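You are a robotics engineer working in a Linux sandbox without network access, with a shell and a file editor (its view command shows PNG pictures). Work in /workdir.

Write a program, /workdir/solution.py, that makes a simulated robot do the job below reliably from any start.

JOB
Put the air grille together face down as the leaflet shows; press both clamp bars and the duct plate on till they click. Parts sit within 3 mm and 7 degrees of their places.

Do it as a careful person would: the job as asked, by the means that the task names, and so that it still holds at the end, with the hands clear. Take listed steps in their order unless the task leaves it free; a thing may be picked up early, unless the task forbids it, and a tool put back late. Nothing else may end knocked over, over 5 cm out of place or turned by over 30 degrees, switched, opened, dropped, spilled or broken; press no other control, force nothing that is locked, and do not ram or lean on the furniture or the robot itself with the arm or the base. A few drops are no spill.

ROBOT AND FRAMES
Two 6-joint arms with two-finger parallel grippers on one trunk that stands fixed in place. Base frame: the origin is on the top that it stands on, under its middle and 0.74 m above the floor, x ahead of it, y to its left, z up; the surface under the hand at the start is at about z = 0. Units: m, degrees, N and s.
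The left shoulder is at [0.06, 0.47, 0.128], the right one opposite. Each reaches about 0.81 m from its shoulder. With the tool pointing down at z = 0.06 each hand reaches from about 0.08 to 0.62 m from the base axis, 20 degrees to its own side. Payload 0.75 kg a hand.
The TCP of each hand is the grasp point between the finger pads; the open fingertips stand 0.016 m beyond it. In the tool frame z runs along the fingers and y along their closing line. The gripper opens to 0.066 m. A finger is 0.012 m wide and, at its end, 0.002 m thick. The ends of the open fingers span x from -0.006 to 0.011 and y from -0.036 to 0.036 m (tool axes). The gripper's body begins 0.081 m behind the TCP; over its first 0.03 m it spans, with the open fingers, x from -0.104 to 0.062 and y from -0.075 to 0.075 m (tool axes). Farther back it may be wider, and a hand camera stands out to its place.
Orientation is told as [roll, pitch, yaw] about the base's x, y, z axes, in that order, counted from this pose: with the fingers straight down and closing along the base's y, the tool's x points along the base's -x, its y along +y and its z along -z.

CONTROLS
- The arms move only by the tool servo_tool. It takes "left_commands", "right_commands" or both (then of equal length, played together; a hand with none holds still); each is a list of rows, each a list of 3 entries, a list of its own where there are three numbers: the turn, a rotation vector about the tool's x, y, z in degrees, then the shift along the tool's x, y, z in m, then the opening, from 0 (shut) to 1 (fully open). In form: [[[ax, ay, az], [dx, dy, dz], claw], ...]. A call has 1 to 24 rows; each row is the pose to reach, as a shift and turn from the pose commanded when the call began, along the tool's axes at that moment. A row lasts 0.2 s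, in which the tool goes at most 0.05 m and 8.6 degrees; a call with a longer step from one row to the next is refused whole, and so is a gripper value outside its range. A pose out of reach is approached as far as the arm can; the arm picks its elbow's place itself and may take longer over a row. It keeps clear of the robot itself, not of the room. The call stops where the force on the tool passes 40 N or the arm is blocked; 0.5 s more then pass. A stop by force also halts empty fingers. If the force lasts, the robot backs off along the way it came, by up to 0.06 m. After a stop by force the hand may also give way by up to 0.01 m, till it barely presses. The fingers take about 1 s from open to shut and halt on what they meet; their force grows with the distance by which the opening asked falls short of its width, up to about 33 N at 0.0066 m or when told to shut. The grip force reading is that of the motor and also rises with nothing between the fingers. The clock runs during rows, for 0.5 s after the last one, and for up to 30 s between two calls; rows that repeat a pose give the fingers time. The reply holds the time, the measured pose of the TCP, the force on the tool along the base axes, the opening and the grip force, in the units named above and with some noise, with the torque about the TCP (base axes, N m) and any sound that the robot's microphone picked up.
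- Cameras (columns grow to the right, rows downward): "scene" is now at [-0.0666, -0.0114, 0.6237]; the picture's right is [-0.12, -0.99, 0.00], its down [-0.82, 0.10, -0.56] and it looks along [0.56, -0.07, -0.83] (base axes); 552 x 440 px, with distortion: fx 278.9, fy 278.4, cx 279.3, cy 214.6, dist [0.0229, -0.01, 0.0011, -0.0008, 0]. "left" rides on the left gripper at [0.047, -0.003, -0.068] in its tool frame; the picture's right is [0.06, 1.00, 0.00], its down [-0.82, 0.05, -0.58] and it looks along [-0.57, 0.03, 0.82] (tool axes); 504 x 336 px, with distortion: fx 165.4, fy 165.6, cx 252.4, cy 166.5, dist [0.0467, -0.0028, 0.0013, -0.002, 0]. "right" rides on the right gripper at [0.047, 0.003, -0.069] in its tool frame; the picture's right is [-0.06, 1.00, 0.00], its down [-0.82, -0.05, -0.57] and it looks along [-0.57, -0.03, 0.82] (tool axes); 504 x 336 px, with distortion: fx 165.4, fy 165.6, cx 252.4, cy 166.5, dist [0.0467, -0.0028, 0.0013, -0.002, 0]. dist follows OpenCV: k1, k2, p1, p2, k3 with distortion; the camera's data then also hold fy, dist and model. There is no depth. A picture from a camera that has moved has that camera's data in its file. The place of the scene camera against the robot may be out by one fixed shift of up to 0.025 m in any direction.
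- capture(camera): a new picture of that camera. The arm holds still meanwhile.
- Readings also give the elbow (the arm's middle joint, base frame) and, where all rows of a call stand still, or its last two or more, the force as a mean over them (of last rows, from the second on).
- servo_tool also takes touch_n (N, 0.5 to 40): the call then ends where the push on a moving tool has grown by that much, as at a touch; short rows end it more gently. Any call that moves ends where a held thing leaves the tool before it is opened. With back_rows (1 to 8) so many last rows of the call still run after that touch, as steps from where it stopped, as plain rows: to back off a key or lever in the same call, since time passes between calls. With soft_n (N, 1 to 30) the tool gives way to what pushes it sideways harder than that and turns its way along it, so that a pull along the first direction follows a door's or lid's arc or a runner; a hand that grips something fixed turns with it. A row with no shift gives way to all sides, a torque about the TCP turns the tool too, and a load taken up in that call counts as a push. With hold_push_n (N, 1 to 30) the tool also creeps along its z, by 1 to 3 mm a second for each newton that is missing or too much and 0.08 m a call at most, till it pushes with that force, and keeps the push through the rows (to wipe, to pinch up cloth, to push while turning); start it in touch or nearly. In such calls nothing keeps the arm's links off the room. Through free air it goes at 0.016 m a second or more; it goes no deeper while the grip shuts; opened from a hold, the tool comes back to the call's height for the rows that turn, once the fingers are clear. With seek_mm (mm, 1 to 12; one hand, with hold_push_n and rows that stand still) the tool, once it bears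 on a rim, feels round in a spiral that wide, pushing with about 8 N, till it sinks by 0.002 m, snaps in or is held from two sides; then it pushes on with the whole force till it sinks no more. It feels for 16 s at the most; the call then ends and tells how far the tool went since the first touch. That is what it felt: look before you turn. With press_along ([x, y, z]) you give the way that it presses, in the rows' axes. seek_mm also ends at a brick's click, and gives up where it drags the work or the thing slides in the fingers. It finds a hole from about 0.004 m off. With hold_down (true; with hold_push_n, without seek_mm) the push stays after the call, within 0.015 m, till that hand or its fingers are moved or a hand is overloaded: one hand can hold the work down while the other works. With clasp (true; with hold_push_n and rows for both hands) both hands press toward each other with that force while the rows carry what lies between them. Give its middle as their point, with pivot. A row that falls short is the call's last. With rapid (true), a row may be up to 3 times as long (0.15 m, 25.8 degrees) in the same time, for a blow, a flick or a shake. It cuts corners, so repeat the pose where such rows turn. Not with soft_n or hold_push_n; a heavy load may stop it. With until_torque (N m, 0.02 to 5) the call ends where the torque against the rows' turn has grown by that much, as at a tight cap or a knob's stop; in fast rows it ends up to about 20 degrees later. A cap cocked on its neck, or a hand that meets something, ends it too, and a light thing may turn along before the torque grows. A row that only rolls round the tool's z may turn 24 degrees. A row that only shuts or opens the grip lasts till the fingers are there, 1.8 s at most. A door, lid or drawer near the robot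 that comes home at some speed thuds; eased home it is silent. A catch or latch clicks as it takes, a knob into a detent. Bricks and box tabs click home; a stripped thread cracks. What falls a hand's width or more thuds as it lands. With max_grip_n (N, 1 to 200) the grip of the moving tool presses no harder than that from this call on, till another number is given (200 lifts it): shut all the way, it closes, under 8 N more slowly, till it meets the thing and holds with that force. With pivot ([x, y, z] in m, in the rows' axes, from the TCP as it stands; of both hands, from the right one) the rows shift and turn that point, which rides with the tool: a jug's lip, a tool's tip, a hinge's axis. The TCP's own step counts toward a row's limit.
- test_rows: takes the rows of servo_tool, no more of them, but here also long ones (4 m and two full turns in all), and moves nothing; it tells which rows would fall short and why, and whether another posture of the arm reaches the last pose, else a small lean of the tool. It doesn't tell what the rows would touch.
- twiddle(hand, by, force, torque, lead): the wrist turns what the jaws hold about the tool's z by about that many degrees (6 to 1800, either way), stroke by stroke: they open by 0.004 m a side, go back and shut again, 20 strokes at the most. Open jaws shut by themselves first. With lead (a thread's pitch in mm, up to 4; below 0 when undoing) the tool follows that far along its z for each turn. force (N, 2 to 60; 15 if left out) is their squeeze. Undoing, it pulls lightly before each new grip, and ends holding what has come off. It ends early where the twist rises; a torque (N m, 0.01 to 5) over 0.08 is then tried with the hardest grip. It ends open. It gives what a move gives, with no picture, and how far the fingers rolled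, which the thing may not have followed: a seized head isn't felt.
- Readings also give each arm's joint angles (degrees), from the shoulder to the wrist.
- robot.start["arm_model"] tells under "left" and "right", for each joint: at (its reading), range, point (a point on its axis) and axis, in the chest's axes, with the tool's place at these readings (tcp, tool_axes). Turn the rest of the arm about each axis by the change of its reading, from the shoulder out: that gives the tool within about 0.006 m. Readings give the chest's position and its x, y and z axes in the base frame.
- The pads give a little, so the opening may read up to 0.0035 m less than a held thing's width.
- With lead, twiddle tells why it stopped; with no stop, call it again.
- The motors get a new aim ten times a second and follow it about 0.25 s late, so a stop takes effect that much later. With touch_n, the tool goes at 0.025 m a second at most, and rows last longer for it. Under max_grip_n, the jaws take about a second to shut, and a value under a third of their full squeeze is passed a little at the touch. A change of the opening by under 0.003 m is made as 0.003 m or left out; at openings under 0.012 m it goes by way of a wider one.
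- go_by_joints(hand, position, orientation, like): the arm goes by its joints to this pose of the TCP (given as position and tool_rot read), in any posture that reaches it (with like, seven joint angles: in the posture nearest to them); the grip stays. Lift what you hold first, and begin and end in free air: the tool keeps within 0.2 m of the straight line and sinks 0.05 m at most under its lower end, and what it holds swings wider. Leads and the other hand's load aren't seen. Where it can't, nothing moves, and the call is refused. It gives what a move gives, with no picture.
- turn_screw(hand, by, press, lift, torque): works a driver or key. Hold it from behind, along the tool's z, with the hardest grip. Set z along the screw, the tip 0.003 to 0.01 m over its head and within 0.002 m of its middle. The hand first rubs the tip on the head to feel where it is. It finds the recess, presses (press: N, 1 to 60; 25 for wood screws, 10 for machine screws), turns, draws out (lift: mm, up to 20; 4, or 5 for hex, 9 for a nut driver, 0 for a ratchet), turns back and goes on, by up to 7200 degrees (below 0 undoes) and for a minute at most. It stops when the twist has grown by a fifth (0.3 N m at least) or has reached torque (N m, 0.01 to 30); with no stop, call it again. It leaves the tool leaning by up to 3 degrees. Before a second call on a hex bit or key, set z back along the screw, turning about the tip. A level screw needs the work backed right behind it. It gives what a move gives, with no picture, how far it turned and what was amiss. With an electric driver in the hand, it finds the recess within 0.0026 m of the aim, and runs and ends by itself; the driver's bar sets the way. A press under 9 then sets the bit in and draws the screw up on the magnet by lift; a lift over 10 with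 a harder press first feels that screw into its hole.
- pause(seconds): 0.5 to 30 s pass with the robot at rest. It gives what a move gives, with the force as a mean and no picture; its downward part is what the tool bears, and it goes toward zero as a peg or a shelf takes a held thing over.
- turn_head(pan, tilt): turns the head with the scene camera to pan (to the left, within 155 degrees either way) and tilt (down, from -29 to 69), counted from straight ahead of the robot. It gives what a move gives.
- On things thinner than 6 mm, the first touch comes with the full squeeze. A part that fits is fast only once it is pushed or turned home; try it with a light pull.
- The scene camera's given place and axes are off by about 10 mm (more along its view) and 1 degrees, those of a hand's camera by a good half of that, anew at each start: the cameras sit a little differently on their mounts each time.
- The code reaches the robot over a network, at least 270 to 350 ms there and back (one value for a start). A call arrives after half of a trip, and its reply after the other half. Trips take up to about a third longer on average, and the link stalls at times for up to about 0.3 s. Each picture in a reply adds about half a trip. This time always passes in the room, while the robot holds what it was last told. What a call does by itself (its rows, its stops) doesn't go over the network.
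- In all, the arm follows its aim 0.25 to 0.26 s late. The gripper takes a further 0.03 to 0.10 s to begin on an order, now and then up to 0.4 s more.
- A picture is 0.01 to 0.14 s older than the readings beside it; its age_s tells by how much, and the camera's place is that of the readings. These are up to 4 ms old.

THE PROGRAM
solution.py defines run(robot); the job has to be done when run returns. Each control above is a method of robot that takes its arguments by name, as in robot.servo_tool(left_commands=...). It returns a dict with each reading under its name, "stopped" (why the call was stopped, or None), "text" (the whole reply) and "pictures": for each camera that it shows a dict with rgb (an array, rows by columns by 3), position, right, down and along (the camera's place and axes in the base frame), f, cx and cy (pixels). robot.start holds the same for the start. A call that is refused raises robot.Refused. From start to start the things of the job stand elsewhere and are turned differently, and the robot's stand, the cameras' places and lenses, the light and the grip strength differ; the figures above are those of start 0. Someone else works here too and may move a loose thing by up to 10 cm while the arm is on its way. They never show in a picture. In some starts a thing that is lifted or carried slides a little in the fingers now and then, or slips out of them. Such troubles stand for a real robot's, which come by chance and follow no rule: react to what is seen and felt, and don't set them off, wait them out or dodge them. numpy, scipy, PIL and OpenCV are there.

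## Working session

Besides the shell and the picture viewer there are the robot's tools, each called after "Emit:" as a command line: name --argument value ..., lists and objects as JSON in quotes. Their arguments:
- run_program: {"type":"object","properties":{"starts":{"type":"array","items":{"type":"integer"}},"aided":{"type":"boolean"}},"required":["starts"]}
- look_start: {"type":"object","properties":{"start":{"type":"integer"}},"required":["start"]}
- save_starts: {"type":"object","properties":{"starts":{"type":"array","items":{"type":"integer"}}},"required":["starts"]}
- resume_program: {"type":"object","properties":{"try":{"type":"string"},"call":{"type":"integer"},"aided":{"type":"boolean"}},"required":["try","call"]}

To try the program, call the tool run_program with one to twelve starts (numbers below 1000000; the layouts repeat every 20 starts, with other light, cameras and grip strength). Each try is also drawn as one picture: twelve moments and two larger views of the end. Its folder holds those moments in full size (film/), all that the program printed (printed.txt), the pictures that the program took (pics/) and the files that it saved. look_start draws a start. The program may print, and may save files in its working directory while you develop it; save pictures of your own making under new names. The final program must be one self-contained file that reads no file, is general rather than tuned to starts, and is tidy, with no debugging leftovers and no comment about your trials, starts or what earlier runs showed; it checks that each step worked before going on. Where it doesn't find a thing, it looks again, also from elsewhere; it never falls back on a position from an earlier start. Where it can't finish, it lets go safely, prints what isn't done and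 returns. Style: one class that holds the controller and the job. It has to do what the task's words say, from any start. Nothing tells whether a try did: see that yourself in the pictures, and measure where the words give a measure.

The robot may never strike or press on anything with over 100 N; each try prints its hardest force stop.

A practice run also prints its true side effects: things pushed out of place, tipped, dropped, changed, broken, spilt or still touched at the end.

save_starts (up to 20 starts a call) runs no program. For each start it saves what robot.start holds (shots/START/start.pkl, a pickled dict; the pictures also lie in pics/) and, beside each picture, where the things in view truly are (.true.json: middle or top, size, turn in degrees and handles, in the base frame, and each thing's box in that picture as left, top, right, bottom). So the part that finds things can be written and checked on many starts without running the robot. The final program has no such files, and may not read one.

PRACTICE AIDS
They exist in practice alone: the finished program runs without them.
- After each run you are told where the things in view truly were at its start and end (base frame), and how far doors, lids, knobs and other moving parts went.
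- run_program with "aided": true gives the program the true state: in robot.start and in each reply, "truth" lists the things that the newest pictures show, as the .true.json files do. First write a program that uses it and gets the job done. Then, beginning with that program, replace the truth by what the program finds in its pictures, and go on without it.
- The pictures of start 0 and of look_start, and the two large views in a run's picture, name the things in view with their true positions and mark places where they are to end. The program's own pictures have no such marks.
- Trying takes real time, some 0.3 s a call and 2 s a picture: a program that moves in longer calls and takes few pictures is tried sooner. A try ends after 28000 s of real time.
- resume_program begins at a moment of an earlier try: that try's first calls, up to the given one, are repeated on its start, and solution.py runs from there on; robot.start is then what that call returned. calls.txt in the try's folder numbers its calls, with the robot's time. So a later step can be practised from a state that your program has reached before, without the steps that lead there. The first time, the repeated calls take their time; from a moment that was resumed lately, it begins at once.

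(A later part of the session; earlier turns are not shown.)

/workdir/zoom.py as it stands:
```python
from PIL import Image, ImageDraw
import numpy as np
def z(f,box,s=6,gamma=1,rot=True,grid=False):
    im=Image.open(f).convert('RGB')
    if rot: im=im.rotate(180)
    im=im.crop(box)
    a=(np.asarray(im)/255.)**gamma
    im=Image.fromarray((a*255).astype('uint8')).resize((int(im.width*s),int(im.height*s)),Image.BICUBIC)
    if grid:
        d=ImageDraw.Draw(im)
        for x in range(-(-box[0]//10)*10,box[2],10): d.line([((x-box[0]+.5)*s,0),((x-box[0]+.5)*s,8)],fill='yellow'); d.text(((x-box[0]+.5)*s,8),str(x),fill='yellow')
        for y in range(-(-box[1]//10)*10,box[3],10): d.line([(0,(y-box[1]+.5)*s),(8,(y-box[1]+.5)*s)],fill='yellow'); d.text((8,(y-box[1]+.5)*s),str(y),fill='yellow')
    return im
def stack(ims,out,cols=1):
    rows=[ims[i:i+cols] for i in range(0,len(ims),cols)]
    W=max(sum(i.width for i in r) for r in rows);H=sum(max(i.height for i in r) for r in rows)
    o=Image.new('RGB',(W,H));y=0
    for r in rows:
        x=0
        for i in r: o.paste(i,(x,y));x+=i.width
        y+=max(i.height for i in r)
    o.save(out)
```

```bash
cd /workdir && cat src/a_geom.py src/b_shape.py src/c_parts.py
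```

```text
"""Puts the air grille together: slats, clamp bars, filter cassette, duct plate, draught shutter.

Every part is a small solid model whose edges are fitted to the camera pictures. A part in the
hand is steered into place by measuring it and its seat in one and the same picture.
Lengths are in millimetres and angles in degrees, except in the calls to the robot.
"""
from itertools import product
from types import SimpleNamespace as Record

import cv2
import numpy as np
from numpy.linalg import inv, norm
from scipy.optimize import least_squares
from scipy.spatial import ConvexHull
from scipy.spatial.transform import Rotation


# ---------------------------------------------------------------- poses (4 x 4 matrices)

def pose(position=(0, 0, 0), turn=(0, 0, 0)):
    """A pose from a position and a rotation vector."""
    T = np.eye(4)
    T[:3, :3] = cv2.Rodrigues(np.radians(np.array(turn, float)))[0]
    T[:3, 3] = position
    return T


def flat(x=0, y=0, z=0, yaw=0):
    return pose((x, y, z), (0, 0, yaw))


def unpose(T):
    """Position and rotation vector as six numbers."""
    return np.r_[T[:3, 3], Rotation.from_matrix(T[:3, :3]).as_rotvec(degrees=True)]


def apply(T, points):
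    return np.asarray(points, float) @ T[:3, :3].T + T[:3, 3]


def yaw_of(T):
    return np.degrees(np.arctan2(T[1, 0], T[0, 0]))


def tilt_of(T):
    return np.degrees(np.arccos(np.clip(T[2, 2], -1, 1)))


def wrap(angle, period=360):
    return (angle + period / 2) % period - period / 2



def level(T, z=None):
    """The same pose without its tilt."""
    return flat(T[0, 3], T[1, 3], T[2, 3] if z is None else z, yaw_of(T))

# ---------------------------------------------------------------- solid models

PAINT = dict(table=(170, 150, 125), board=(185, 145, 95), white=(220, 212, 198), black=(55, 53, 50),
             orange=(200, 100, 62), teal=(72, 125, 115), mesh=(68, 65, 61), steel=(150, 150, 150),
             flap=(90, 90, 90), block=(130, 90, 55))


def box(paint, xs, ys, zs):
    return [(np.array([(x, y, z) for x in xs for y in ys for z in zs], float), paint)]


def prism(paint, section, axis, ends):
    return [(np.array([np.insert(p, axis, e) for p in np.array(section, float) for e in ends]), paint)]


def disc(paint, radius, zs, sides=24):
    angles = np.arange(sides) * 2 * np.pi / sides
    return prism(paint, radius * np.c_[np.cos(angles), np.sin(angles)], 2, zs)


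def ring(paint, radii, zs, sides=24):
    angles = np.array([0, 0, 1, 1]) * 2 * np.pi / sides
    section = np.tile(radii, 2)[:, None] * np.c_[np.cos(angles), np.sin(angles)]
    return around(prism(paint, section, 2, zs), sides)


def moved(solids, T):
    return [(apply(T, corners), paint) for corners, paint in solids]


def around(solids, copies):
    return [s for k in range(copies) for s in moved(solids, flat(yaw=360 * k / copies))]


def model(solids, spacing=2.5):
    """Convex solids as face planes for ray casting, with points spread along their edges."""
    faces, points, spans = [], [], []
    for corners, _ in solids:
        planes = ConvexHull(corners).equations
        planes = planes[np.unique(planes.round(5) + 0.0, axis=0, return_index=True)[1]]
        faces.append(planes)
        on = (abs(corners @ planes[:, :3].T + planes[:, 3]) < 1e-4).astype(int)
        for i, j in np.argwhere(np.triu(on @ on.T == 2, 1)):
            count = max(1, int(norm(corners[j] - corners[i]) / spacing))
            span = (corners[j] - corners[i]) / count
            points += [corners[i] + (k + 0.5) * span for k in range(count)]
            spans += [span] * count
    # The few edges across a long thin part are all that tells where it ends, so they count for more.
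    spans = np.array(spans)
    lengthwise = abs(spans[:, 0]) > abs(spans[:, 1:]).max(1)
    crosswise = abs(spans[:, 1]) > abs(spans[:, ::2]).max(1)
    emphasis = np.where(crosswise, np.clip(lengthwise.sum() / max(3 * crosswise.sum(), 1), 1, 16), 1)
    most = max(map(len, faces))
    middles = np.array([corners.mean(0) for corners, _ in solids])
    return Record(solids=solids, planes=np.array([np.resize(f, (most, 4)) for f in faces]),
                  points=np.array(points), spans=spans, emphasis=emphasis, middles=middles,
                  radii=np.array([norm(c - m, axis=1).max() for (c, _), m in zip(solids, middles)]),
                  colours=np.array([PAINT[paint] for _, paint in solids], float))


def cast(bodies, rays):
    """Depth, colour and normal where unit rays from the camera first meet (model, pose) bodies."""
    depth = np.full(len(rays), np.inf)
    colour, normal = np.zeros((2, len(rays), 3))
    for shape, T in bodies:
        origin, local = inv(T)[:3, 3], rays @ T[:3, :3]
        towards = shape.middles - origin
        ray, solid = np.nonzero((towards ** 2).sum(1) - (local @ towards.T) ** 2 < shape.radii ** 2)
        planes = shape.planes[solid]
        slope = np.einsum('ijk,ik->ij', planes[..., :3], local[ray]) + 1e-12
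        reach = -(shape.planes[..., :3] @ origin + shape.planes[..., 3])[solid] / slope
        entries = np.where(slope < 0, reach, -np.inf)
        entry = entries.max(1)
        hit = np.flatnonzero((entry > 0) & (entry < np.where(slope > 0, reach, np.inf).min(1))
                             & (entry < depth[ray]))
        hit = hit[np.argsort(-entry[hit])]
        depth[ray[hit]] = entry[hit]
        colour[ray[hit]] = shape.colours[solid[hit]]
        normal[ray[hit]] = planes[hit, entries[hit].argmax(1), :3] @ T[:3, :3].T
    return depth, colour, normal


# ---------------------------------------------------------------- the parts (origin: middle of the underside)

def frame_solids():
    """The slots run along x; the combs and the seats of the clamp bars lie at x = -50 and 50."""
    wall = prism('white', [(80, 3), (84, 3), (84, 44), (81.1, 44), (80, 40)], 0, (-84, 84))
    solids = around(wall + box('white', (-105, 105), (80, 105), (0, 3)), 4)
    comb = box('black', (45, 55), (-80, 80), (3, 4))
    for y in range(-70, 71, 20):
        tooth = [(y + s * w, z) for s in (-1, 1) for w, z in ((7.85, 4), (7.85, 12), (5.85, 16))]
        comb += prism('black', tooth, 0, (45, 55))
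    for ys in ((-80, -74), (74, 80)):
        comb += box('black', (43.35, 56.65), ys, (12, 24))
        for s in (-1, 1):
            post = [(50 + s * w, z) for w, z in ((6.65, 12), (10.35, 12), (10.35, 33.4), (8.85, 33.4), (6.65, 29.9))]
            comb += prism('black', post, 1, ys)
    return solids + around(comb, 2)


def cassette_solids():
    quarter = box('teal', (-79, 71.5), (71.5, 79), (0, 8)) + box('teal', (10, 71.5), (-2.9, 2.9), (1, 8))
    return around(quarter, 4) + disc('teal', 11, (1, 24)) + box('mesh', (-71.5, 71.5), (-71.5, 71.5), (1, 5.6))


def plate_solids():
    return (box('steel', (-88.5, 88.5), (-88.5, 88.5), (0, 11)) + ring('steel', (37.6, 40), (11, 46))
            + ring('steel', (33.3, 37.6), (11, 23.5)))


def shutter_solids():
    """The tab runs along x."""
    return (ring('white', (31.5, 36), (0, 18)) + disc('flap', 31.5, (1, 7))
            + box('white', (-31.5, 31.5), (-2, 2), (2, 18)) + box('white', (-17.5, 17.5), (-2, 2), (18, 38)))


def finger_solids(opening, whole=False):
    """The fingertips in the tool frame or, if `whole`, all of the fingers that the camera sees."""
    tip = ((-2.2, 8.0), (0.3, 1.2), 16)
    pieces = [[tip, ((-10.7, 13.4), (2.4, 11.8), -10)]]
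    if whole:
        pieces = [[tip, ((-20, 18), (3.5, 21), -36), ((-45, 18), (4, 26), -85)],
                  [((-20, 17), (4, 22), -33), ((-20, 21), (4, 34), -42), ((-20, 21), (4, 42), -85)]]
    return [(np.array([(x, side * (opening / 2 + y), z) for xs, ys, z in piece for x in xs for y in ys]), 'black')
            for piece in pieces for side in (-1, 1)]


def kind(name, solids, period, floor, **handling):
    """A sort of thing: it looks the same every `period` degrees and usually rests at height `floor`.

    For a part: the fingertips take it at `pinch`, open by `wide` before and by `loose` after; `round`
    says that they may come from any side; it enters its seat with its underside at height `mouth`.
    """
    shape = model(solids)
    return Record(name=name, shape=shape, period=period, floor=floor, ground='board' if floor else 'table',
                  radius=norm(shape.points[:, :2], axis=1).max(), **handling)


SLAT = kind('slat', box('white', (-79, 79), (-1.5, 1.5), (0, 20)), 180, 9,
            hand='left', pinch=(-32, 0, 8), round=False, wide=22, loose=9, mouth=44, top=20)
BAR = kind('clamp bar', box('orange', (-79.5, 79.5), (-6, 6), (0, 10)), 180, 9,
           hand='left', pinch=(-30, 0, 2.5), round=False, wide=26, loose=20, mouth=44, top=10)
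CASSETTE = kind('filter cassette', cassette_solids(), 90, 9,
                hand='right', pinch=(0, 0, 11), round=True, wide=50, loose=36, mouth=44, top=24)
PLATE = kind('duct plate', plate_solids(), 90, 9,
             hand='right', pinch=(0, 38.8, 29), round=True, wide=26, loose=16, mouth=44, top=46)
SHUTTER = kind('draught shutter', shutter_solids(), 180, 9,
               hand='left', pinch=(0, 0, 23), round=False, wide=30, loose=16, mouth=82, top=38)
FRAME = kind('frame', frame_solids(), 180, 0)
RACK = kind('row of slats', [s for k in range(-3, 4) for s in moved(SLAT.shape.solids, flat(0, 28 * k))], 180, 9)
LEAFLET = kind('leaflet', prism('white', [(0, 0), (3, 0), (99, 265), (96, 265)], 1, (-210, 210)), 360, 0)
```

```bash
cd /workdir && cat src/d_vision.py src/e_arm.py
```

```text
# ---------------------------------------------------------------- fitting models to pictures

CHANNELS = np.array([[0.3, 0.5, 0.2], [2.5, -2.5, 0], [0, 2.5, -2.5]])    # light, red-green, green-blue


def project(view, points):
    """Pixels of points given in the camera's frame."""
    x, y = np.moveaxis(points[..., :2] / np.maximum(points[..., 2:], 1), -1, 0)
    k1, k2, p1, p2 = view.dist[:4]
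    r = np.minimum(x * x + y * y, 6)
    gain = 1 + k1 * r + k2 * r * r
    return np.stack([x * gain + 2 * p1 * x * y + p2 * (r + 2 * x * x),
                     y * gain + 2 * p2 * x * y + p1 * (r + 2 * y * y)], -1) * view.focal + view.centre


def rays_of(view, pixels):
    rays = np.c_[(pixels - view.centre) / view.focal, np.ones(len(pixels))]
    for _ in range(8):
        rays[:, :2] += 0.8 * (pixels - project(view, 10 * rays)) / view.focal
    return rays / norm(rays, axis=1, keepdims=True)


def make_view(picture):
    """A picture with its lens and, as `camera`, its pose as the robot reports it."""
    camera = np.eye(4)
    axes = np.transpose([picture['right'], picture['down'], picture['along']])
    camera[:3, :3] = Rotation.from_matrix(axes).as_matrix()
    camera[:3, 3] = 1000 * np.array(picture['position'])
    rgb = cv2.GaussianBlur(np.asarray(picture['rgb'], np.float32), (0, 0), 0.6)
    return Record(rgb=rgb, camera=camera, dist=picture['dist'], size=np.array(rgb.shape[1::-1]),
                  focal=np.array([picture['f'], picture['fy']]),
                  centre=np.array([picture['cx'], picture['cy']]),
                  hidden=np.zeros(rgb.shape[:2], bool), fingers=[], maps={})


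def features(rgb):
    """Brightness and two colour differences, in a form that does not change with the exposure."""
    return np.log(rgb + 20) @ CHANNELS.T.astype(np.float32)


def outline(view, shape, T, others=(), ground='table', clip=True):
    """The edges of a model at pose T (camera frame) that should show, and the step across each."""
    points = apply(T, shape.points)
    pixels = project(view, points)
    seen = points[:, 2] > 10
    if clip:
        seen &= ((pixels > 3) & (pixels < view.size - 4)).all(1)
        seen[seen] = ~view.hidden[tuple(pixels[seen].round().astype(int).T[::-1])] | (shape.emphasis[seen] > 1)
    index = np.flatnonzero(seen)
    bodies = [(shape, T), *others, *(view.fingers if clip else ())]
    distance = norm(points[index], axis=1)
    free = cast(bodies, points[index] / distance[:, None])[0] > distance - 0.3
    index, distance = index[free], distance[free]
    along = project(view, apply(T, shape.points[index] + shape.spans[index] / 10)) - pixels[index]
    length = norm(along, axis=1) + 1e-9
    across = along[:, ::-1] * (-1, 1) / length[:, None]
    step, bend, joined, facing = 0, 0, True, 0
    for side in (-1, 1):
        rays = rays_of(view, pixels[index] + 0.6 * side * across)
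        depth, colour, normal = cast(bodies, rays)
        shade = 0.55 + 0.45 * np.maximum(normal @ T[:3, 2], 0) ** 2
        step = step + side * features(np.where(np.isinf(depth)[:, None], PAINT[ground], colour * shade[:, None]))
        near = abs(depth - distance) < 0.025 * distance
        joined = joined & near
        facing = facing + side * ((depth < 1.2 * distance) * (1 + normal @ T[:3, 2]) + near)
        bend = bend + side * np.array([rays * np.minimum(depth, 1e4)[:, None], normal])
    # Inside corners and the line where a part stands lie in shadow: little brightness step shows there.
    shaded = joined & ((bend[0] * bend[1]).sum(1) < 0) | (shape.points[index, 2] < 0.1)
    step[shaded, 0] -= np.clip(step[shaded, 0], -0.55, 0.55)
    contrast = norm(step, axis=1)
    keep = contrast > 0.25
    weight = np.minimum(10 * length, 4) * np.minimum(contrast, 0.7) * np.where(shaded, 0.4, 1)
    return Record(index=index[keep], points=shape.points[index[keep]], pixels=pixels[index[keep]],
                  across=across[keep], step=step[keep] / contrast[keep, None], weight=weight[keep],
                  outward=-np.sign(facing[keep]), emphasis=(weight * shape.emphasis[index])[keep])


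def crossings(view, edges, reach):
    """Offsets and strengths of the picture's steps of the expected kind across each edge point."""
    offsets = np.arange(-reach - 1.5, reach + 1.6, 0.5)
    grid = edges.pixels[:, None] + offsets[:, None] * edges.across[:, None]
    along = edges.across[:, None, ::-1] * (-1, 1)
    rgb = sum(cv2.remap(view.rgb, (grid + k * along).astype(np.float32), None, cv2.INTER_CUBIC,
                        borderMode=cv2.BORDER_REPLICATE) for k in (-1, 0, 1)) / 3 + 20
    rgb = np.maximum(rgb, 10)
    light = rgb @ CHANNELS[0]
    profile = (rgb / light[..., None]) @ CHANNELS.T
    profile[..., 0] = light / light.mean(1, keepdims=True)
    change = profile[:, 2:] - profile[:, :-2]
    slope = np.einsum('ijk,ik->ij', change, edges.step)
    before, here, after = slope[:, :-2], slope[:, 1:-1], slope[:, 2:]
    peak = (here > before) & (here >= after) & (here > 0)
    fine = 0.25 * (before - after) / np.minimum(before - 2 * here + after, -1e-9)
    return offsets[2:-2] + fine * peak, peak * here ** 2 / (here ** 2 + 0.05 ** 2)


def refine(view, shape, T, slack, others=(), ground='table', prior=None, reaches=(6, 3, 2)):
    """Fits a model's pose (camera frame) to the picture.

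    `slack` is how far it may be from `prior` along and about each of the model's own axes.
    Gives the pose, the share of the expected edges that were found, and how much of them is in view.
    """
    prior, swell = T if prior is None else prior, 0
    # Glare and blur make a thin part look thicker by `swell` pixels, which must not pass for nearness.
    stiffness = np.diag(1 / np.square([*slack, 1 if shape.emphasis.max() > 1 else 0.01]))
    nudges = [pose(d[:3], d[3:]) for d in np.eye(6) * 0.01]
    for reach in reaches:
        edges = outline(view, shape, T, others, ground)
        if len(edges.points) < 8:
            return Record(pose=T, score=0.0, seen=0.0, spread=np.asarray(slack, float))
        offsets, strength = crossings(view, edges, reach)

        def shift(at):
            moves = project(view, apply(at, edges.points)) - edges.pixels
            return (moves * edges.across).sum(1) + swell * edges.outward

        for blur in np.geomspace(reach / 2, max(reach / 6, 0.45), 6):
            now = shift(T)
            gaps = offsets - now[:, None]
            votes = strength * np.exp(-0.5 * (gaps / blur) ** 2)
            weights = edges.emphasis / (votes.sum(1) + 0.15) / (8 * blur ** 2)
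            rates = np.transpose([(shift(T @ nudge) - now) / 0.01 for nudge in nudges] + [edges.outward])
            certainty = rates.T @ (rates * (weights * votes.sum(1))[:, None]) + stiffness
            pull = rates.T @ (weights * (votes * gaps).sum(1)) - stiffness @ [*unpose(inv(prior) @ T), swell]
            change = np.linalg.solve(certainty, pull)
            T, swell = T @ pose(change[:3], change[3:6]), swell + change[6]
    found = (strength * np.exp(-0.5 * ((offsets - shift(T)[:, None]) / 0.7) ** 2)).max(1)
    return Record(pose=T, score=np.average(found, weights=edges.emphasis), seen=edges.weight.sum(),
                  spread=np.sqrt(np.diag(inv(certainty)))[:6], edges=edges, found=found, swell=swell)


def step_maps(view, tolerance):
    """For each channel and 16 directions: how clear a rising step lies within `tolerance` pixels."""
    if tolerance not in view.maps:
        image = cv2.GaussianBlur(features(view.rgb), (0, 0), 0.6)
        dx, dy = (cv2.Sobel(image, cv2.CV_32F, *order, scale=1 / 8) for order in ((1, 0), (0, 1)))
        size = np.hypot(dx, dy)
        clear = size ** 2 / (size ** 2 + 0.05 ** 2) * ~view.hidden[..., None]
        kernel = cv2.getStructuringElement(cv2.MORPH_ELLIPSE, (2 * tolerance + 1,) * 2)
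        maps = []
        for angle in np.arange(16, dtype=np.float32) * np.float32(np.pi / 8):
            match = np.maximum((dx * np.cos(angle) + dy * np.sin(angle)) / (size + 1e-6), 0) ** 8
            maps.append(cv2.GaussianBlur(cv2.dilate(clear * match, kernel), (0, 0), 1))
        view.maps[tolerance] = np.array(maps)
    return view.maps[tolerance]


def sweep(view, shape, T, shifts, tolerance, others=(), ground='table'):
    """How well the model matches at pose T (camera frame) moved by each of the shifts."""
    scores = np.zeros(len(shifts))
    edges = outline(view, shape, T, others, ground, clip=False)
    if len(edges.points) < 8:
        return scores
    total = np.cumsum(edges.emphasis)
    hopeful = np.arange(len(shifts))
    for count in (40, 160):
        pick = np.searchsorted(total, (np.arange(count) + 0.5) / count * total[-1])
        channel = abs(edges.step[pick]).argmax(1)
        rising = edges.across[pick] * np.sign(edges.step[pick, channel])[:, None]
        direction = np.round(np.arctan2(rising[:, 1], rising[:, 0]) * 8 / np.pi).astype(int) % 16
        pixels = project(view, (apply(T, edges.points[pick]) + shifts[hopeful, None]).astype(np.float32))
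        inside = ((pixels > 0) & (pixels < view.size - 1)).all(2)
        u, v = np.moveaxis(np.clip(pixels + 0.5, 0, view.size - 1).astype(int), -1, 0)
        inside &= ~view.hidden[v, u]
        match = step_maps(view, tolerance)[direction, v, u, channel]
        scores[:] = 0
        scores[hopeful] = (match * inside).sum(1) / (inside.sum(1) + 0.2 * count)
        hopeful = np.argsort(-scores)[:max(50, len(shifts) // 12)]
    return scores


def search(view, kind, around, reach, turn, slack, others=(), tries=3):
    """Fits of a thing that lies within `reach` and `turn` of the pose `around`, best first.

    All poses are in the base frame here, those of the `others` that may hide the thing too.
    """
    to_camera = inv(view.camera)
    others = [(shape, to_camera @ T) for shape, T in others]
    distance = norm(apply(to_camera, around[:3, 3]))
    tolerance = 2 if distance > 400 else 3
    step = tolerance * distance / view.focal[0]
    tiles = int(np.ceil(reach / (0.25 * distance)))
    steps = int(np.ceil(reach / tiles / step))
    grid = np.linspace(-1, 1, 2 * steps + 1) * reach / tiles
    shifts = np.array([(x, y, 0) for x in grid for y in grid])
    middles = (2 * np.arange(tiles) + 1) * reach / tiles - reach
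    turn = min(turn, kind.period / 2)
    yaws = np.linspace(-turn, turn, 1 + 2 * int(turn / min(np.degrees(2 * step / kind.radius), 15) + 0.7))
    candidates = []
    for x, y, yaw in product(middles, middles, yaws if len(yaws) > 1 else [0]):
        T = flat(x, y) @ around @ flat(yaw=yaw)
        scores = sweep(view, kind.shape, to_camera @ T, shifts @ to_camera[:3, :3].T, tolerance, others, kind.ground)
        candidates += [(scores[i], pose(shifts[i]) @ T) for i in np.argsort(-scores)[:40]]
    starts = []
    for score, T in sorted(candidates, key=lambda c: -c[0]):
        if len(starts) < tries and score > 0.15 and all(gap(kind, T, S) > 4 * step for S in starts):
            starts.append(T)
    fits = [refine(view, kind.shape, to_camera @ T, slack, others, kind.ground,
                   reaches=(2 * tolerance + 1, 4, 3, 2)) for T in starts]
    distinct = []
    for fit in sorted(fits, key=lambda fit: -fit.score):
        fit.world = view.camera @ fit.pose
        if kind is BAR and redness(view, apply(fit.pose, [(x, 0, 10) for x in range(-70, 71, 10)])) < 0.42:
            continue
        if all(gap(kind, fit.world, better.world) > 8 for better in distinct):
            distinct.append(fit)
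    return distinct


def gap(kind, A, B):
    """How far apart two poses of a thing lie on the table, at its rim."""
    return norm(A[:2, 3] - B[:2, 3]) + kind.radius * abs(np.radians(wrap(yaw_of(A) - yaw_of(B), kind.period))) / 2


def nominal_mount(hand):
    side = SIDE[hand]
    return flat(47, -3 * side, -68.8) @ pose(turn=(-2 * side, -35, 0)) @ flat(yaw=90 - 3.43 * side)


def find_mount(view, hand, opening):
    """Where the camera really sits on the hand, from the outline of the fingertips."""
    lift = flat(z=11)
    tips = model(moved(finger_solids(opening), lift), 1)
    ahead = tips.points[:, 2] > 1.1
    tips.points, tips.spans, tips.emphasis = tips.points[ahead], tips.spans[ahead], np.ones(ahead.sum())
    T = inv(lift @ nominal_mount(hand))
    steps = np.arange(-21, 22, 1.5)
    shifts = np.array(list(product(steps, steps, steps[::2])))
    T = pose(shifts[sweep(view, tips, T, shifts, 2).argmax()]) @ T
    fit = refine(view, tips, T, (9, 9, 9, 0.5, 0.5, 0.5), reaches=(8, 5, 3, 2))
    return inv(fit.pose @ lift), fit.score


def hide_fingers(view, mount, opening):
    """Marks the part of a hand camera's picture that its own fingers cover."""
    view.fingers = [(model(finger_solids(opening, whole=True), 99), inv(mount))]
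    u, v = np.meshgrid(np.arange(1.5, view.size[0], 4), np.arange(1.5, view.size[1], 4))
    covered = np.isfinite(cast(view.fingers, rays_of(view, np.c_[u.ravel(), v.ravel()]))[0]).reshape(u.shape)
    covered = cv2.resize(covered.astype(np.uint8), tuple(view.size), interpolation=cv2.INTER_NEAREST)
    view.hidden = cv2.dilate(covered, np.ones((7, 7), np.uint8)) > 0


def redness(view, points):
    """How much redder than most of the picture it is at these points (camera frame)."""
    u, v = np.clip(project(view, points).round(), 0, view.size - 1).astype(int).T
    if view.hidden[v, u].all():
        return 0
    usual = np.median(features(view.rgb[::4, ::4][~view.hidden[::4, ::4]])[:, 1])
    return np.median(features(view.rgb[v, u][~view.hidden[v, u]])[:, 1]) - usual

# ---------------------------------------------------------------- the arms

SIDE = dict(left=1, right=-1)
DOWN = pose(turn=(0, 180, 0))
UPPER_ARM, FOREARM, HAND = np.array([60, 0, 300]), 300, 199.7
OPEN = 66.0
LONGEST = 590           # the greatest distance from shoulder to wrist that is used


def shoulder(hand):
    return np.array([60, 470 * SIDE[hand], 128])


def tool_pose(hand, joints):
    waist, lift, elbow, roll, wrist, spin = joints
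    s = -SIDE[hand]
    return (flat(*shoulder(hand), s * waist) @ pose(turn=(0, lift, 0)) @ pose(UPPER_ARM, (0, elbow - 90, 0))
            @ pose((FOREARM, 0, 0), (s * roll, 0, 0)) @ pose(turn=(0, wrist, 0))
            @ pose((HAND, 0, 0), (s * spin, 0, 0)) @ pose(turn=(0, 90, 0)))


def stretch(hand, T):
    """Distance from the shoulder to the wrist with the tool at T."""
    return norm(T[:3, 3] - HAND * T[:3, 2] - shoulder(hand))


def joint_angles(hand, T):
    wrist = T[:3, 3] - HAND * T[:3, 2] - shoulder(hand)
    upper, kink = norm(UPPER_ARM), np.arctan2(UPPER_ARM[0], UPPER_ARM[2])
    bend = np.arccos(np.clip((wrist @ wrist - upper ** 2 - FOREARM ** 2) / (2 * upper * FOREARM), -1, 1))
    lift = (np.arctan2(norm(wrist[:2]), wrist[2]) - kink
            - np.arctan2(FOREARM * np.sin(bend), upper + FOREARM * np.cos(bend)))
    waist, lift, elbow = np.degrees([np.arctan2(wrist[1], wrist[0]), lift, bend + kink])
    rest = inv(flat(yaw=waist) @ pose(turn=(0, lift + elbow - 90, 0))) @ T @ pose(turn=(0, -90, 0))
    roll, pitch, spin = Rotation.from_matrix(rest[:3, :3]).as_euler('XYX', degrees=True)
    s = -SIDE[hand]
    return np.array([s * waist, lift, elbow, s * roll, pitch, s * spin])


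def hand_at(position, yaw, lean=0):
    """The tool pointing down with its camera looking along `yaw`, its fingers leaning that way."""
    return flat(*position, yaw) @ pose(turn=(0, -lean, 0)) @ DOWN


def tips_at(position, yaw, lean=0):
    """As `hand_at`, with the position being that of the fingertips."""
    return hand_at(position, yaw, lean) @ pose((-3, 0, -16))


def raised(T, height):
    return pose((0, 0, height)) @ T


def heading(hand, position):
    """The direction in which the arm points to reach a position."""
    x, y = position[:2] - shoulder(hand)[:2]
    return np.degrees(np.arctan2(y, x))


def joint_play(hand, T):
    """How far each joint has to be aimed off against its sag, and how far its friction holds it back."""
    out = norm((T[:3, 3] - HAND * T[:3, 2] - shoulder(hand))[:2]) - 200
    return (np.array([0, -0.35 - 0.0026 * out, -0.55, 0, 0, 0]),
            np.array([0.27, 0.3 + 0.0015 * out, 0.5, 0.12, 0.17, 0.33]))


def between(A, B, share):
    step = unpose(inv(A) @ B) * share
    return A @ pose(step[:3], step[3:])



def joint_offsets(hand, sightings):
    """The offsets of the joint readings with which the things seen lie level and stay where they are."""
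    def misfit(offsets):
        terms, earlier = [offsets / (1, 1.5, 1.5, 4, 4, 4)], {}
        for thing, joints, in_tool in sightings:
            T = tool_pose(hand, joints + offsets) @ in_tool
            terms.append([(T[2, 3] - thing.kind.floor) / 1.5, *np.degrees(T[:2, 2]) / 0.35])
            step = unpose(inv(earlier.setdefault(id(thing), T)) @ T)
            terms.append([step[0], step[1], wrap(step[5], thing.kind.period) / 0.4])
        return np.concatenate(terms)

    rough = least_squares(misfit, np.zeros(6), loss='soft_l1').x
    return least_squares(misfit, rough, loss='cauchy', f_scale=2).x


def within_reach(hand, T):
    """The pose, drawn towards the shoulder as far as need be."""
    inward = (shoulder(hand) - T[:3, 3]) * (1, 1, 0)
    while stretch(hand, T) > LONGEST:
        T = pose(2 * inward / norm(inward)) @ T
    return T


def rows_needed(A, B, pace):
    change = unpose(inv(A) @ B)
    return max(norm(change[:3]) / pace, norm(change[3:]) / 6, 1e-3)


def shares(A, B, pace):
    return np.linspace(0, 1, int(np.ceil(rows_needed(A, B, pace))) + 1)
```

```bash
cd /workdir && cat src/z_debug.py dev.py sh.py build.sh
```

```text
# ---- development only
import pickle, time, traceback, re
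np.set_printoptions(precision=1, suppress=True, linewidth=200)
LOG = open('dev.txt', 'w'); SHOTS = []; T0 = time.time()
def say(*a): print(*a, file=LOG, flush=True)
_refine, _search = refine, search
DEPTH = [0]
def refine(view, shape, T, slack, others=(), *a, **k):
    f = _refine(view, shape, T, slack, others, *a, **k)
    if not DEPTH[0] and hasattr(view, 'fits'): view.fits.append((None, f, T, others and [(NAME(s), P) for s, P in others]))
    return f
def NAME(shape): return next((n for n, k in globals().items() if isinstance(k, Record) and getattr(k, 'shape', None) is shape), None)
def search(view, kind, around, reach, turn, slack, others=(), *a, **k):
    DEPTH[0] += 1
    try: fs = _search(view, kind, around, reach, turn, slack, others, *a, **k)
    finally: DEPTH[0] -= 1
    if hasattr(view, 'fits'):
        for f in fs[:1]: view.fits.append((NAME(kind.shape), f, around, [(NAME(s), P) for s, P in others]))
    say('   search', kind.name, reach, ' ; '.join(f'sc {f.score:.2f} seen {f.seen:.0f} d {unpose(inv(around) @ f.world)}' for f in fs[:1]), [round(float(f.score), 2) for f in fs[1:3]])
    return fs
class Spy:
    def __init__(s, robot): s.r = robot; s.start = robot.start; s.Refused = robot.Refused; s.n = 0; s.truth = None
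    def __getattr__(s, name):
        def call(**k):
            r = getattr(s.r, name)(**k); s.n += 1
            if r.get('truth'): s.truth = r['truth']
            extra = [l for l in r['text'].split('\n') if not re.match(r'(time|left_|right_|chest|head pan|left joints|right joints)', l)]
            if name != 'capture' and (extra or r['stopped']): say(f'  #{s.n} {name} !!', r['stopped'], extra, {a: b for a, b in k.items() if a.endswith('_n')})
            return r
        return call
class Debug(GrilleJob):
    def look(s, camera):
        raw = {}
        r0 = s.robot
        class Tap:
            def capture(_, camera): raw.update(r0.capture(camera=camera)); return raw
        s.robot = Tap()
        try: v = super().look(camera)
        finally: s.robot = r0
        v.fits = []
        SHOTS.append(dict(call=r0.n, cam=camera, pic=raw['pictures'][camera], camera=v.camera, hidden=np.packbits(v.hidden), fits=v.fits, truth=raw.get('truth'),
                          tools={h: s.tool(h) for h in SIDE}, mounts={h: a.mount for h, a in s.arms.items()}, widths={h: a.width for h, a in s.arms.items()}))
        say(f'  look {len(SHOTS)-1} {camera} #{r0.n} t={s.reply["time"]} real={time.time()-T0:.0f}')
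        return v
    def tr(s, name, near):
        L = [t for t in s.robot.truth or [] if t['name'].endswith(name)]
        if L:
            t = min(L, key=lambda t: norm(np.array(t['centre'][:2]) * 1000 - near[:2, 3]))
            return flat(*np.array(t['centre'][:2]) * 1000, t['centre'][2] * 1000 - t['size'][2] * 500, t['yaw'] + 90 * ('bar' in name)), t['tilt']
    def measure_held(s, view, hand):
        p = s.arms[hand].held; a = p.in_hand; f = super().measure_held(view, hand)
        say(f'   held sc {f.score:.2f} seen {f.seen:.0f} d', unpose(inv(a) @ p.in_hand), 'tot', unpose(inv(p.as_taken) @ p.in_hand), 'spr', f.spread[[0, 2, 4]]); return f
    def rel(s, p, near):
        a, b = s.tr('frame', s.frame.pose), s.tr(p.kind.name, near)
        if a and b:
            F = a[0] @ flat(yaw=180 * round((yaw_of(s.frame.pose) - yaw_of(a[0])) / 180)); u = unpose(inv(p.seat) @ inv(F) @ b[0]); return f'truth {u[:3]} yaw {wrap(u[5], p.kind.period):.0f} tilt {b[1]}'
    def measure(s, hand, watcher):
        m = super().measure(hand, watcher); p = s.arms[hand].held
        say('   MEASURE', m, s.rel(p, s.tool(hand) @ p.in_hand), 'F', s.reply[hand + '_wrist_force']); return m
    def check(s, hand, part):
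        m = super().check(hand, part); say('   CHECK', part.kind.name, m, s.rel(part, part.pose)); return m
    def calibrate(s, hand, thing):
        super().calibrate(hand, thing); say('offsets', hand, s.arms[hand].offsets, 'mount', unpose(inv(nominal_mount(hand)) @ s.arms[hand].mount))
    def plan(s, hand, part, seat):
        r = super().plan(hand, part, seat); say('PLAN', part.kind.name, seat[:3, 3], 'lean', round(180 - tilt_of(r[0])), 'at', unpose(part.pose)); return r
    def grip(s, hand, opening):
        super().grip(hand, opening); say(f'  grip {opening} -> {s.arms[hand].width:.1f} #{s.robot.n}', s.reply[hand + '_finger_force'])
    def press(s, hand, *a, **k):
        A = s.tool(hand); r = super().press(hand, *a, **k); say('  pressed', s.tool(hand)[:3, 3] - A[:3, 3], s.reply[hand + '_wrist_force']); return r
def run(robot):
    try: Debug(Spy(robot)).run()
    except Exception: say(traceback.format_exc()); print(traceback.format_exc().splitlines()[-1])
    finally:
        for sh in SHOTS:
            sh['fits'] = [(n, dict(vars(f)), a, o) for n, f, a, o in sh['fits']]
            for _, f, _, _ in sh['fits']:
                if 'edges' in f: f['edges'] = f['edges'].points.astype('f4')
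        pickle.dump(SHOTS, open('shots.pkl', 'wb'))
import glob,json,pickle,time,sys
exec(''.join(open(f).read() for f in sorted(glob.glob('/workdir/src/[a-e]_*.py'))))
from PIL import Image,ImageDraw
from zoom import stack
np.set_printoptions(precision=2,suppress=True,linewidth=200)
def loadv(f):
    d=json.load(open(f.replace('.png','.json')));d['rgb']=np.array(Image.open(f).convert('RGB'));v=make_view(d);v.raw=d['rgb'];v.name=f;return v
def darkmask(v):
    g=cv2.GaussianBlur(v.raw.astype('f4').max(2),(0,0),1);m=(g<42).astype('u1');m[:135]=0
    m=cv2.morphologyEx(m,cv2.MORPH_OPEN,np.ones((7,7),'u1'))
    n,l=cv2.connectedComponents(m);keep=set(l[-5:,:].ravel())|set(l[200:,:3].ravel())|set(l[200:,-3:].ravel());keep.discard(0)
    v.hidden=cv2.dilate(np.isin(l,list(keep)).astype('u1'),np.ones((9,9),'u1'))>0
    return v
def show(v,fits,s=2,gamma=.7,crop=None,text=None,mask=False):
    raw=v.raw.astype('f4')
    if mask: raw=raw+v.hidden[...,None]*np.array([0,0,70])
    im=cv2.resize(((raw.clip(0,255)/255.)**gamma*255).astype('u1'),None,fx=s,fy=s,interpolation=cv2.INTER_CUBIC);al=[]
    for f in fits:
        if isinstance(f,np.ndarray): uv,fd=f,np.zeros(len(f))
        elif not hasattr(f,'edges'): continue
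        else: uv=project(v,apply(f.pose,f.edges.points));fd=f.found
        al.append(uv)
        for u,q in zip(uv,fd): cv2.circle(im,(int((u[0]+.5)*s),int((u[1]+.5)*s)),1 if s>2 else 0,(0,255,0) if q>.5 else (255,0,0),-1)
    if crop is True and al:
        a=np.concatenate(al);lo=np.maximum(a.min(0)-12,0)*s;hi=(a.max(0)+12)*s;im=im[int(lo[1]):int(hi[1]),int(lo[0]):int(hi[0])]
    elif crop not in(None,True): im=im[int(crop[1]*s):int(crop[3]*s),int(crop[0]*s):int(crop[2]*s)]
    im=Image.fromarray(im[::-1,::-1] if v.raw.shape[0]<400 else im)
    if text: ImageDraw.Draw(im).text((2,2),text,fill=(255,255,0))
    return im
def calib(build,par,views,free,iters=(3,2,2,1.5),ground='table'):
    """views: [view,T(cam frame)]"""
    from scipy.optimize import least_squares
    for R in iters:
        sol=build(par);sh=model(sol,1.5);obs=[]
        V0=np.concatenate([c for c,_ in sol]);dV=[(np.concatenate([c for c,_ in build({**par,k:par[k]+.01})])-V0)/.01 for k in free]
        # sample -> (i,j,t)
        ij=[];o=0
        for corners,_ in sol:
            planes = ConvexHull(corners).equations
            planes = planes[np.unique(planes.round(5) + 0.0, axis=0, return_index=True)[1]]
            on = (abs(corners @ planes[:, :3].T + planes[:, 3]) < 1e-4).astype(int)
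            for i,j in np.argwhere(np.triu(on@on.T==2,1)):
                c=max(1,int(norm(corners[j]-corners[i])/1.5));ij+=[(i+o,j+o,(k+.5)/c) for k in range(c)]
            o+=len(corners)
        ij=np.array(ij);I,J,t=ij[:,0].astype(int),ij[:,1].astype(int),ij[:,2:]
        dP=np.array([d[I]*(1-t)+d[J]*t for d in dV])
        for v,T in views:
            e=outline(v,sh,T,ground=ground);off,st=crossings(v,e,R);w=st*np.exp(-(off/R)**2);k=w.argmax(1);r=np.arange(len(k));ok=st[r,k]>.4
            obs.append((e.index[ok],e.across[ok],(e.pixels+e.across*off[r,k][:,None])[ok]))
        nf=len(free)
        def res(x):
            P=sh.points+np.tensordot(x[:nf],dP,1);out=[x*.1]
            for i,((v,T),(idx,n,u)) in enumerate(zip(views,obs)):
                d=x[nf+6*i:][:6];out.append(((project(v,apply(T@pose(d[:3],d[3:]),P[idx]))-u)*n).sum(1))
            return np.concatenate(out)
        r=least_squares(res,np.zeros(nf+6*len(views)),loss='cauchy',f_scale=R/5,max_nfev=15)
        par={**par,**{k:par[k]+r.x[i] for i,k in enumerate(free)}}
        for i,vw in enumerate(views): d=r.x[nf+6*i:][:6];vw[1]=vw[1]@pose(d[:3],d[3:])
        print(R,len(r.fun),np.median(abs(r.fun)).round(3),{k:round(float(par[k]),2) for k in free})
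    return par
def coarse(v,sh,W,rad=25,yaws=(-6,-3,0,3,6),ground='table',slack=(30,30,10,5,5,10),tol=3):
    g=np.arange(-rad,rad+1,2.5);S=np.array([(x,y,0) for x in g for y in g]);Ci=inv(v.camera);c=[]
    for a in yaws:
        T=Ci@W@flat(yaw=a);sc=sweep(v,sh,T,S@Ci[:3,:3].T,tol,ground=ground);k=sc.argmax();c.append((sc[k],Ci@pose(S[k])@W@flat(yaw=a)))
    c.sort(key=lambda q:-q[0])
    return max((refine(v,sh,T,slack,ground=ground,reaches=(8,6,3,2)) for _,T in c[:3]),key=lambda f:f.score)
def plot(series,title='',w=310,h=230,yr=None):
    im=Image.new('RGB',(w,h),'white');d=ImageDraw.Draw(im);P=np.array([(x,y) for x,y,*_ in series],float)
    lo,hi=P.min(0)-1e-6,P.max(0)+1e-6
    if yr: lo[1],hi[1]=yr
    f=lambda x,y:(32+(x-lo[0])/(hi[0]-lo[0])*(w-40),h-16-(y-lo[1])/(hi[1]-lo[1])*(h-30))
    for k in np.linspace(0,1,5):
        y=lo[1]+k*(hi[1]-lo[1]);d.line([f(lo[0],y),f(hi[0],y)],fill=(220,220,220));d.text((0,f(0,y)[1]-5),'%.2f'%y,fill='black')
        x=lo[0]+k*(hi[0]-lo[0]);d.text((f(x,0)[0]-12,h-12),'%.0f'%x,fill='black')
    for x,y,c,*r in series:
        u,v=f(x,y);d.ellipse([u-2,v-2,u+2,v+2],fill=c if not r or r[0] else None,outline=c)
    d.text((60,0),title,fill='black');return im
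def loadrun(d):
    return pickle.load(open(glob.glob(f'/workdir/runs/{d}*/shots.pkl')[0],'rb'))
def viewof(sh):
    v=make_view(sh['pic']);v.raw=sh['pic']['rgb'];v.camera=sh['camera'];v.hidden=np.unpackbits(sh['hidden'])[:v.hidden.size].reshape(v.hidden.shape)>0
    if sh['cam']!='scene': hide_fingers(v,sh['mounts'][sh['cam']],sh['widths'][sh['cam']]+1)
    return v
def fitsof(sh):
    return [Record(**{**f,'edges':Record(points=f['edges'])}) for _,f,_,_ in sh['fits'] if 'edges' in f]
from dev import *
# sh.py run ids cols scale [raw] [crop]
S=loadrun(sys.argv[1]);ids=eval('['+sys.argv[2]+']');ids=[j for i in ids for j in (i if isinstance(i,range) else [i])]
raw='raw' in sys.argv;crop=next((eval(a) for a in sys.argv[5:] if ',' in a),None)
stack([show(viewof(S[i]),[] if raw else fitsof(S[i]),s=float(sys.argv[4]),gamma=.8,crop=crop,mask='mask' in sys.argv,text=f'{i} '+' '.join(f'{f.score:.2f}' for f in fitsof(S[i]))) for i in ids if i<len(S)],'v/a.png',int(sys.argv[3]))
#!/bin/bash
cd /workdir
if [ "$1" = dev ]; then cat src/[a-f]_*.py src/z_debug.py > solution.py; else cat src/[a-f]_*.py > solution.py; fi
python -c "import ast;ast.parse(open('solution.py').read())"; wc -l solution.py
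```

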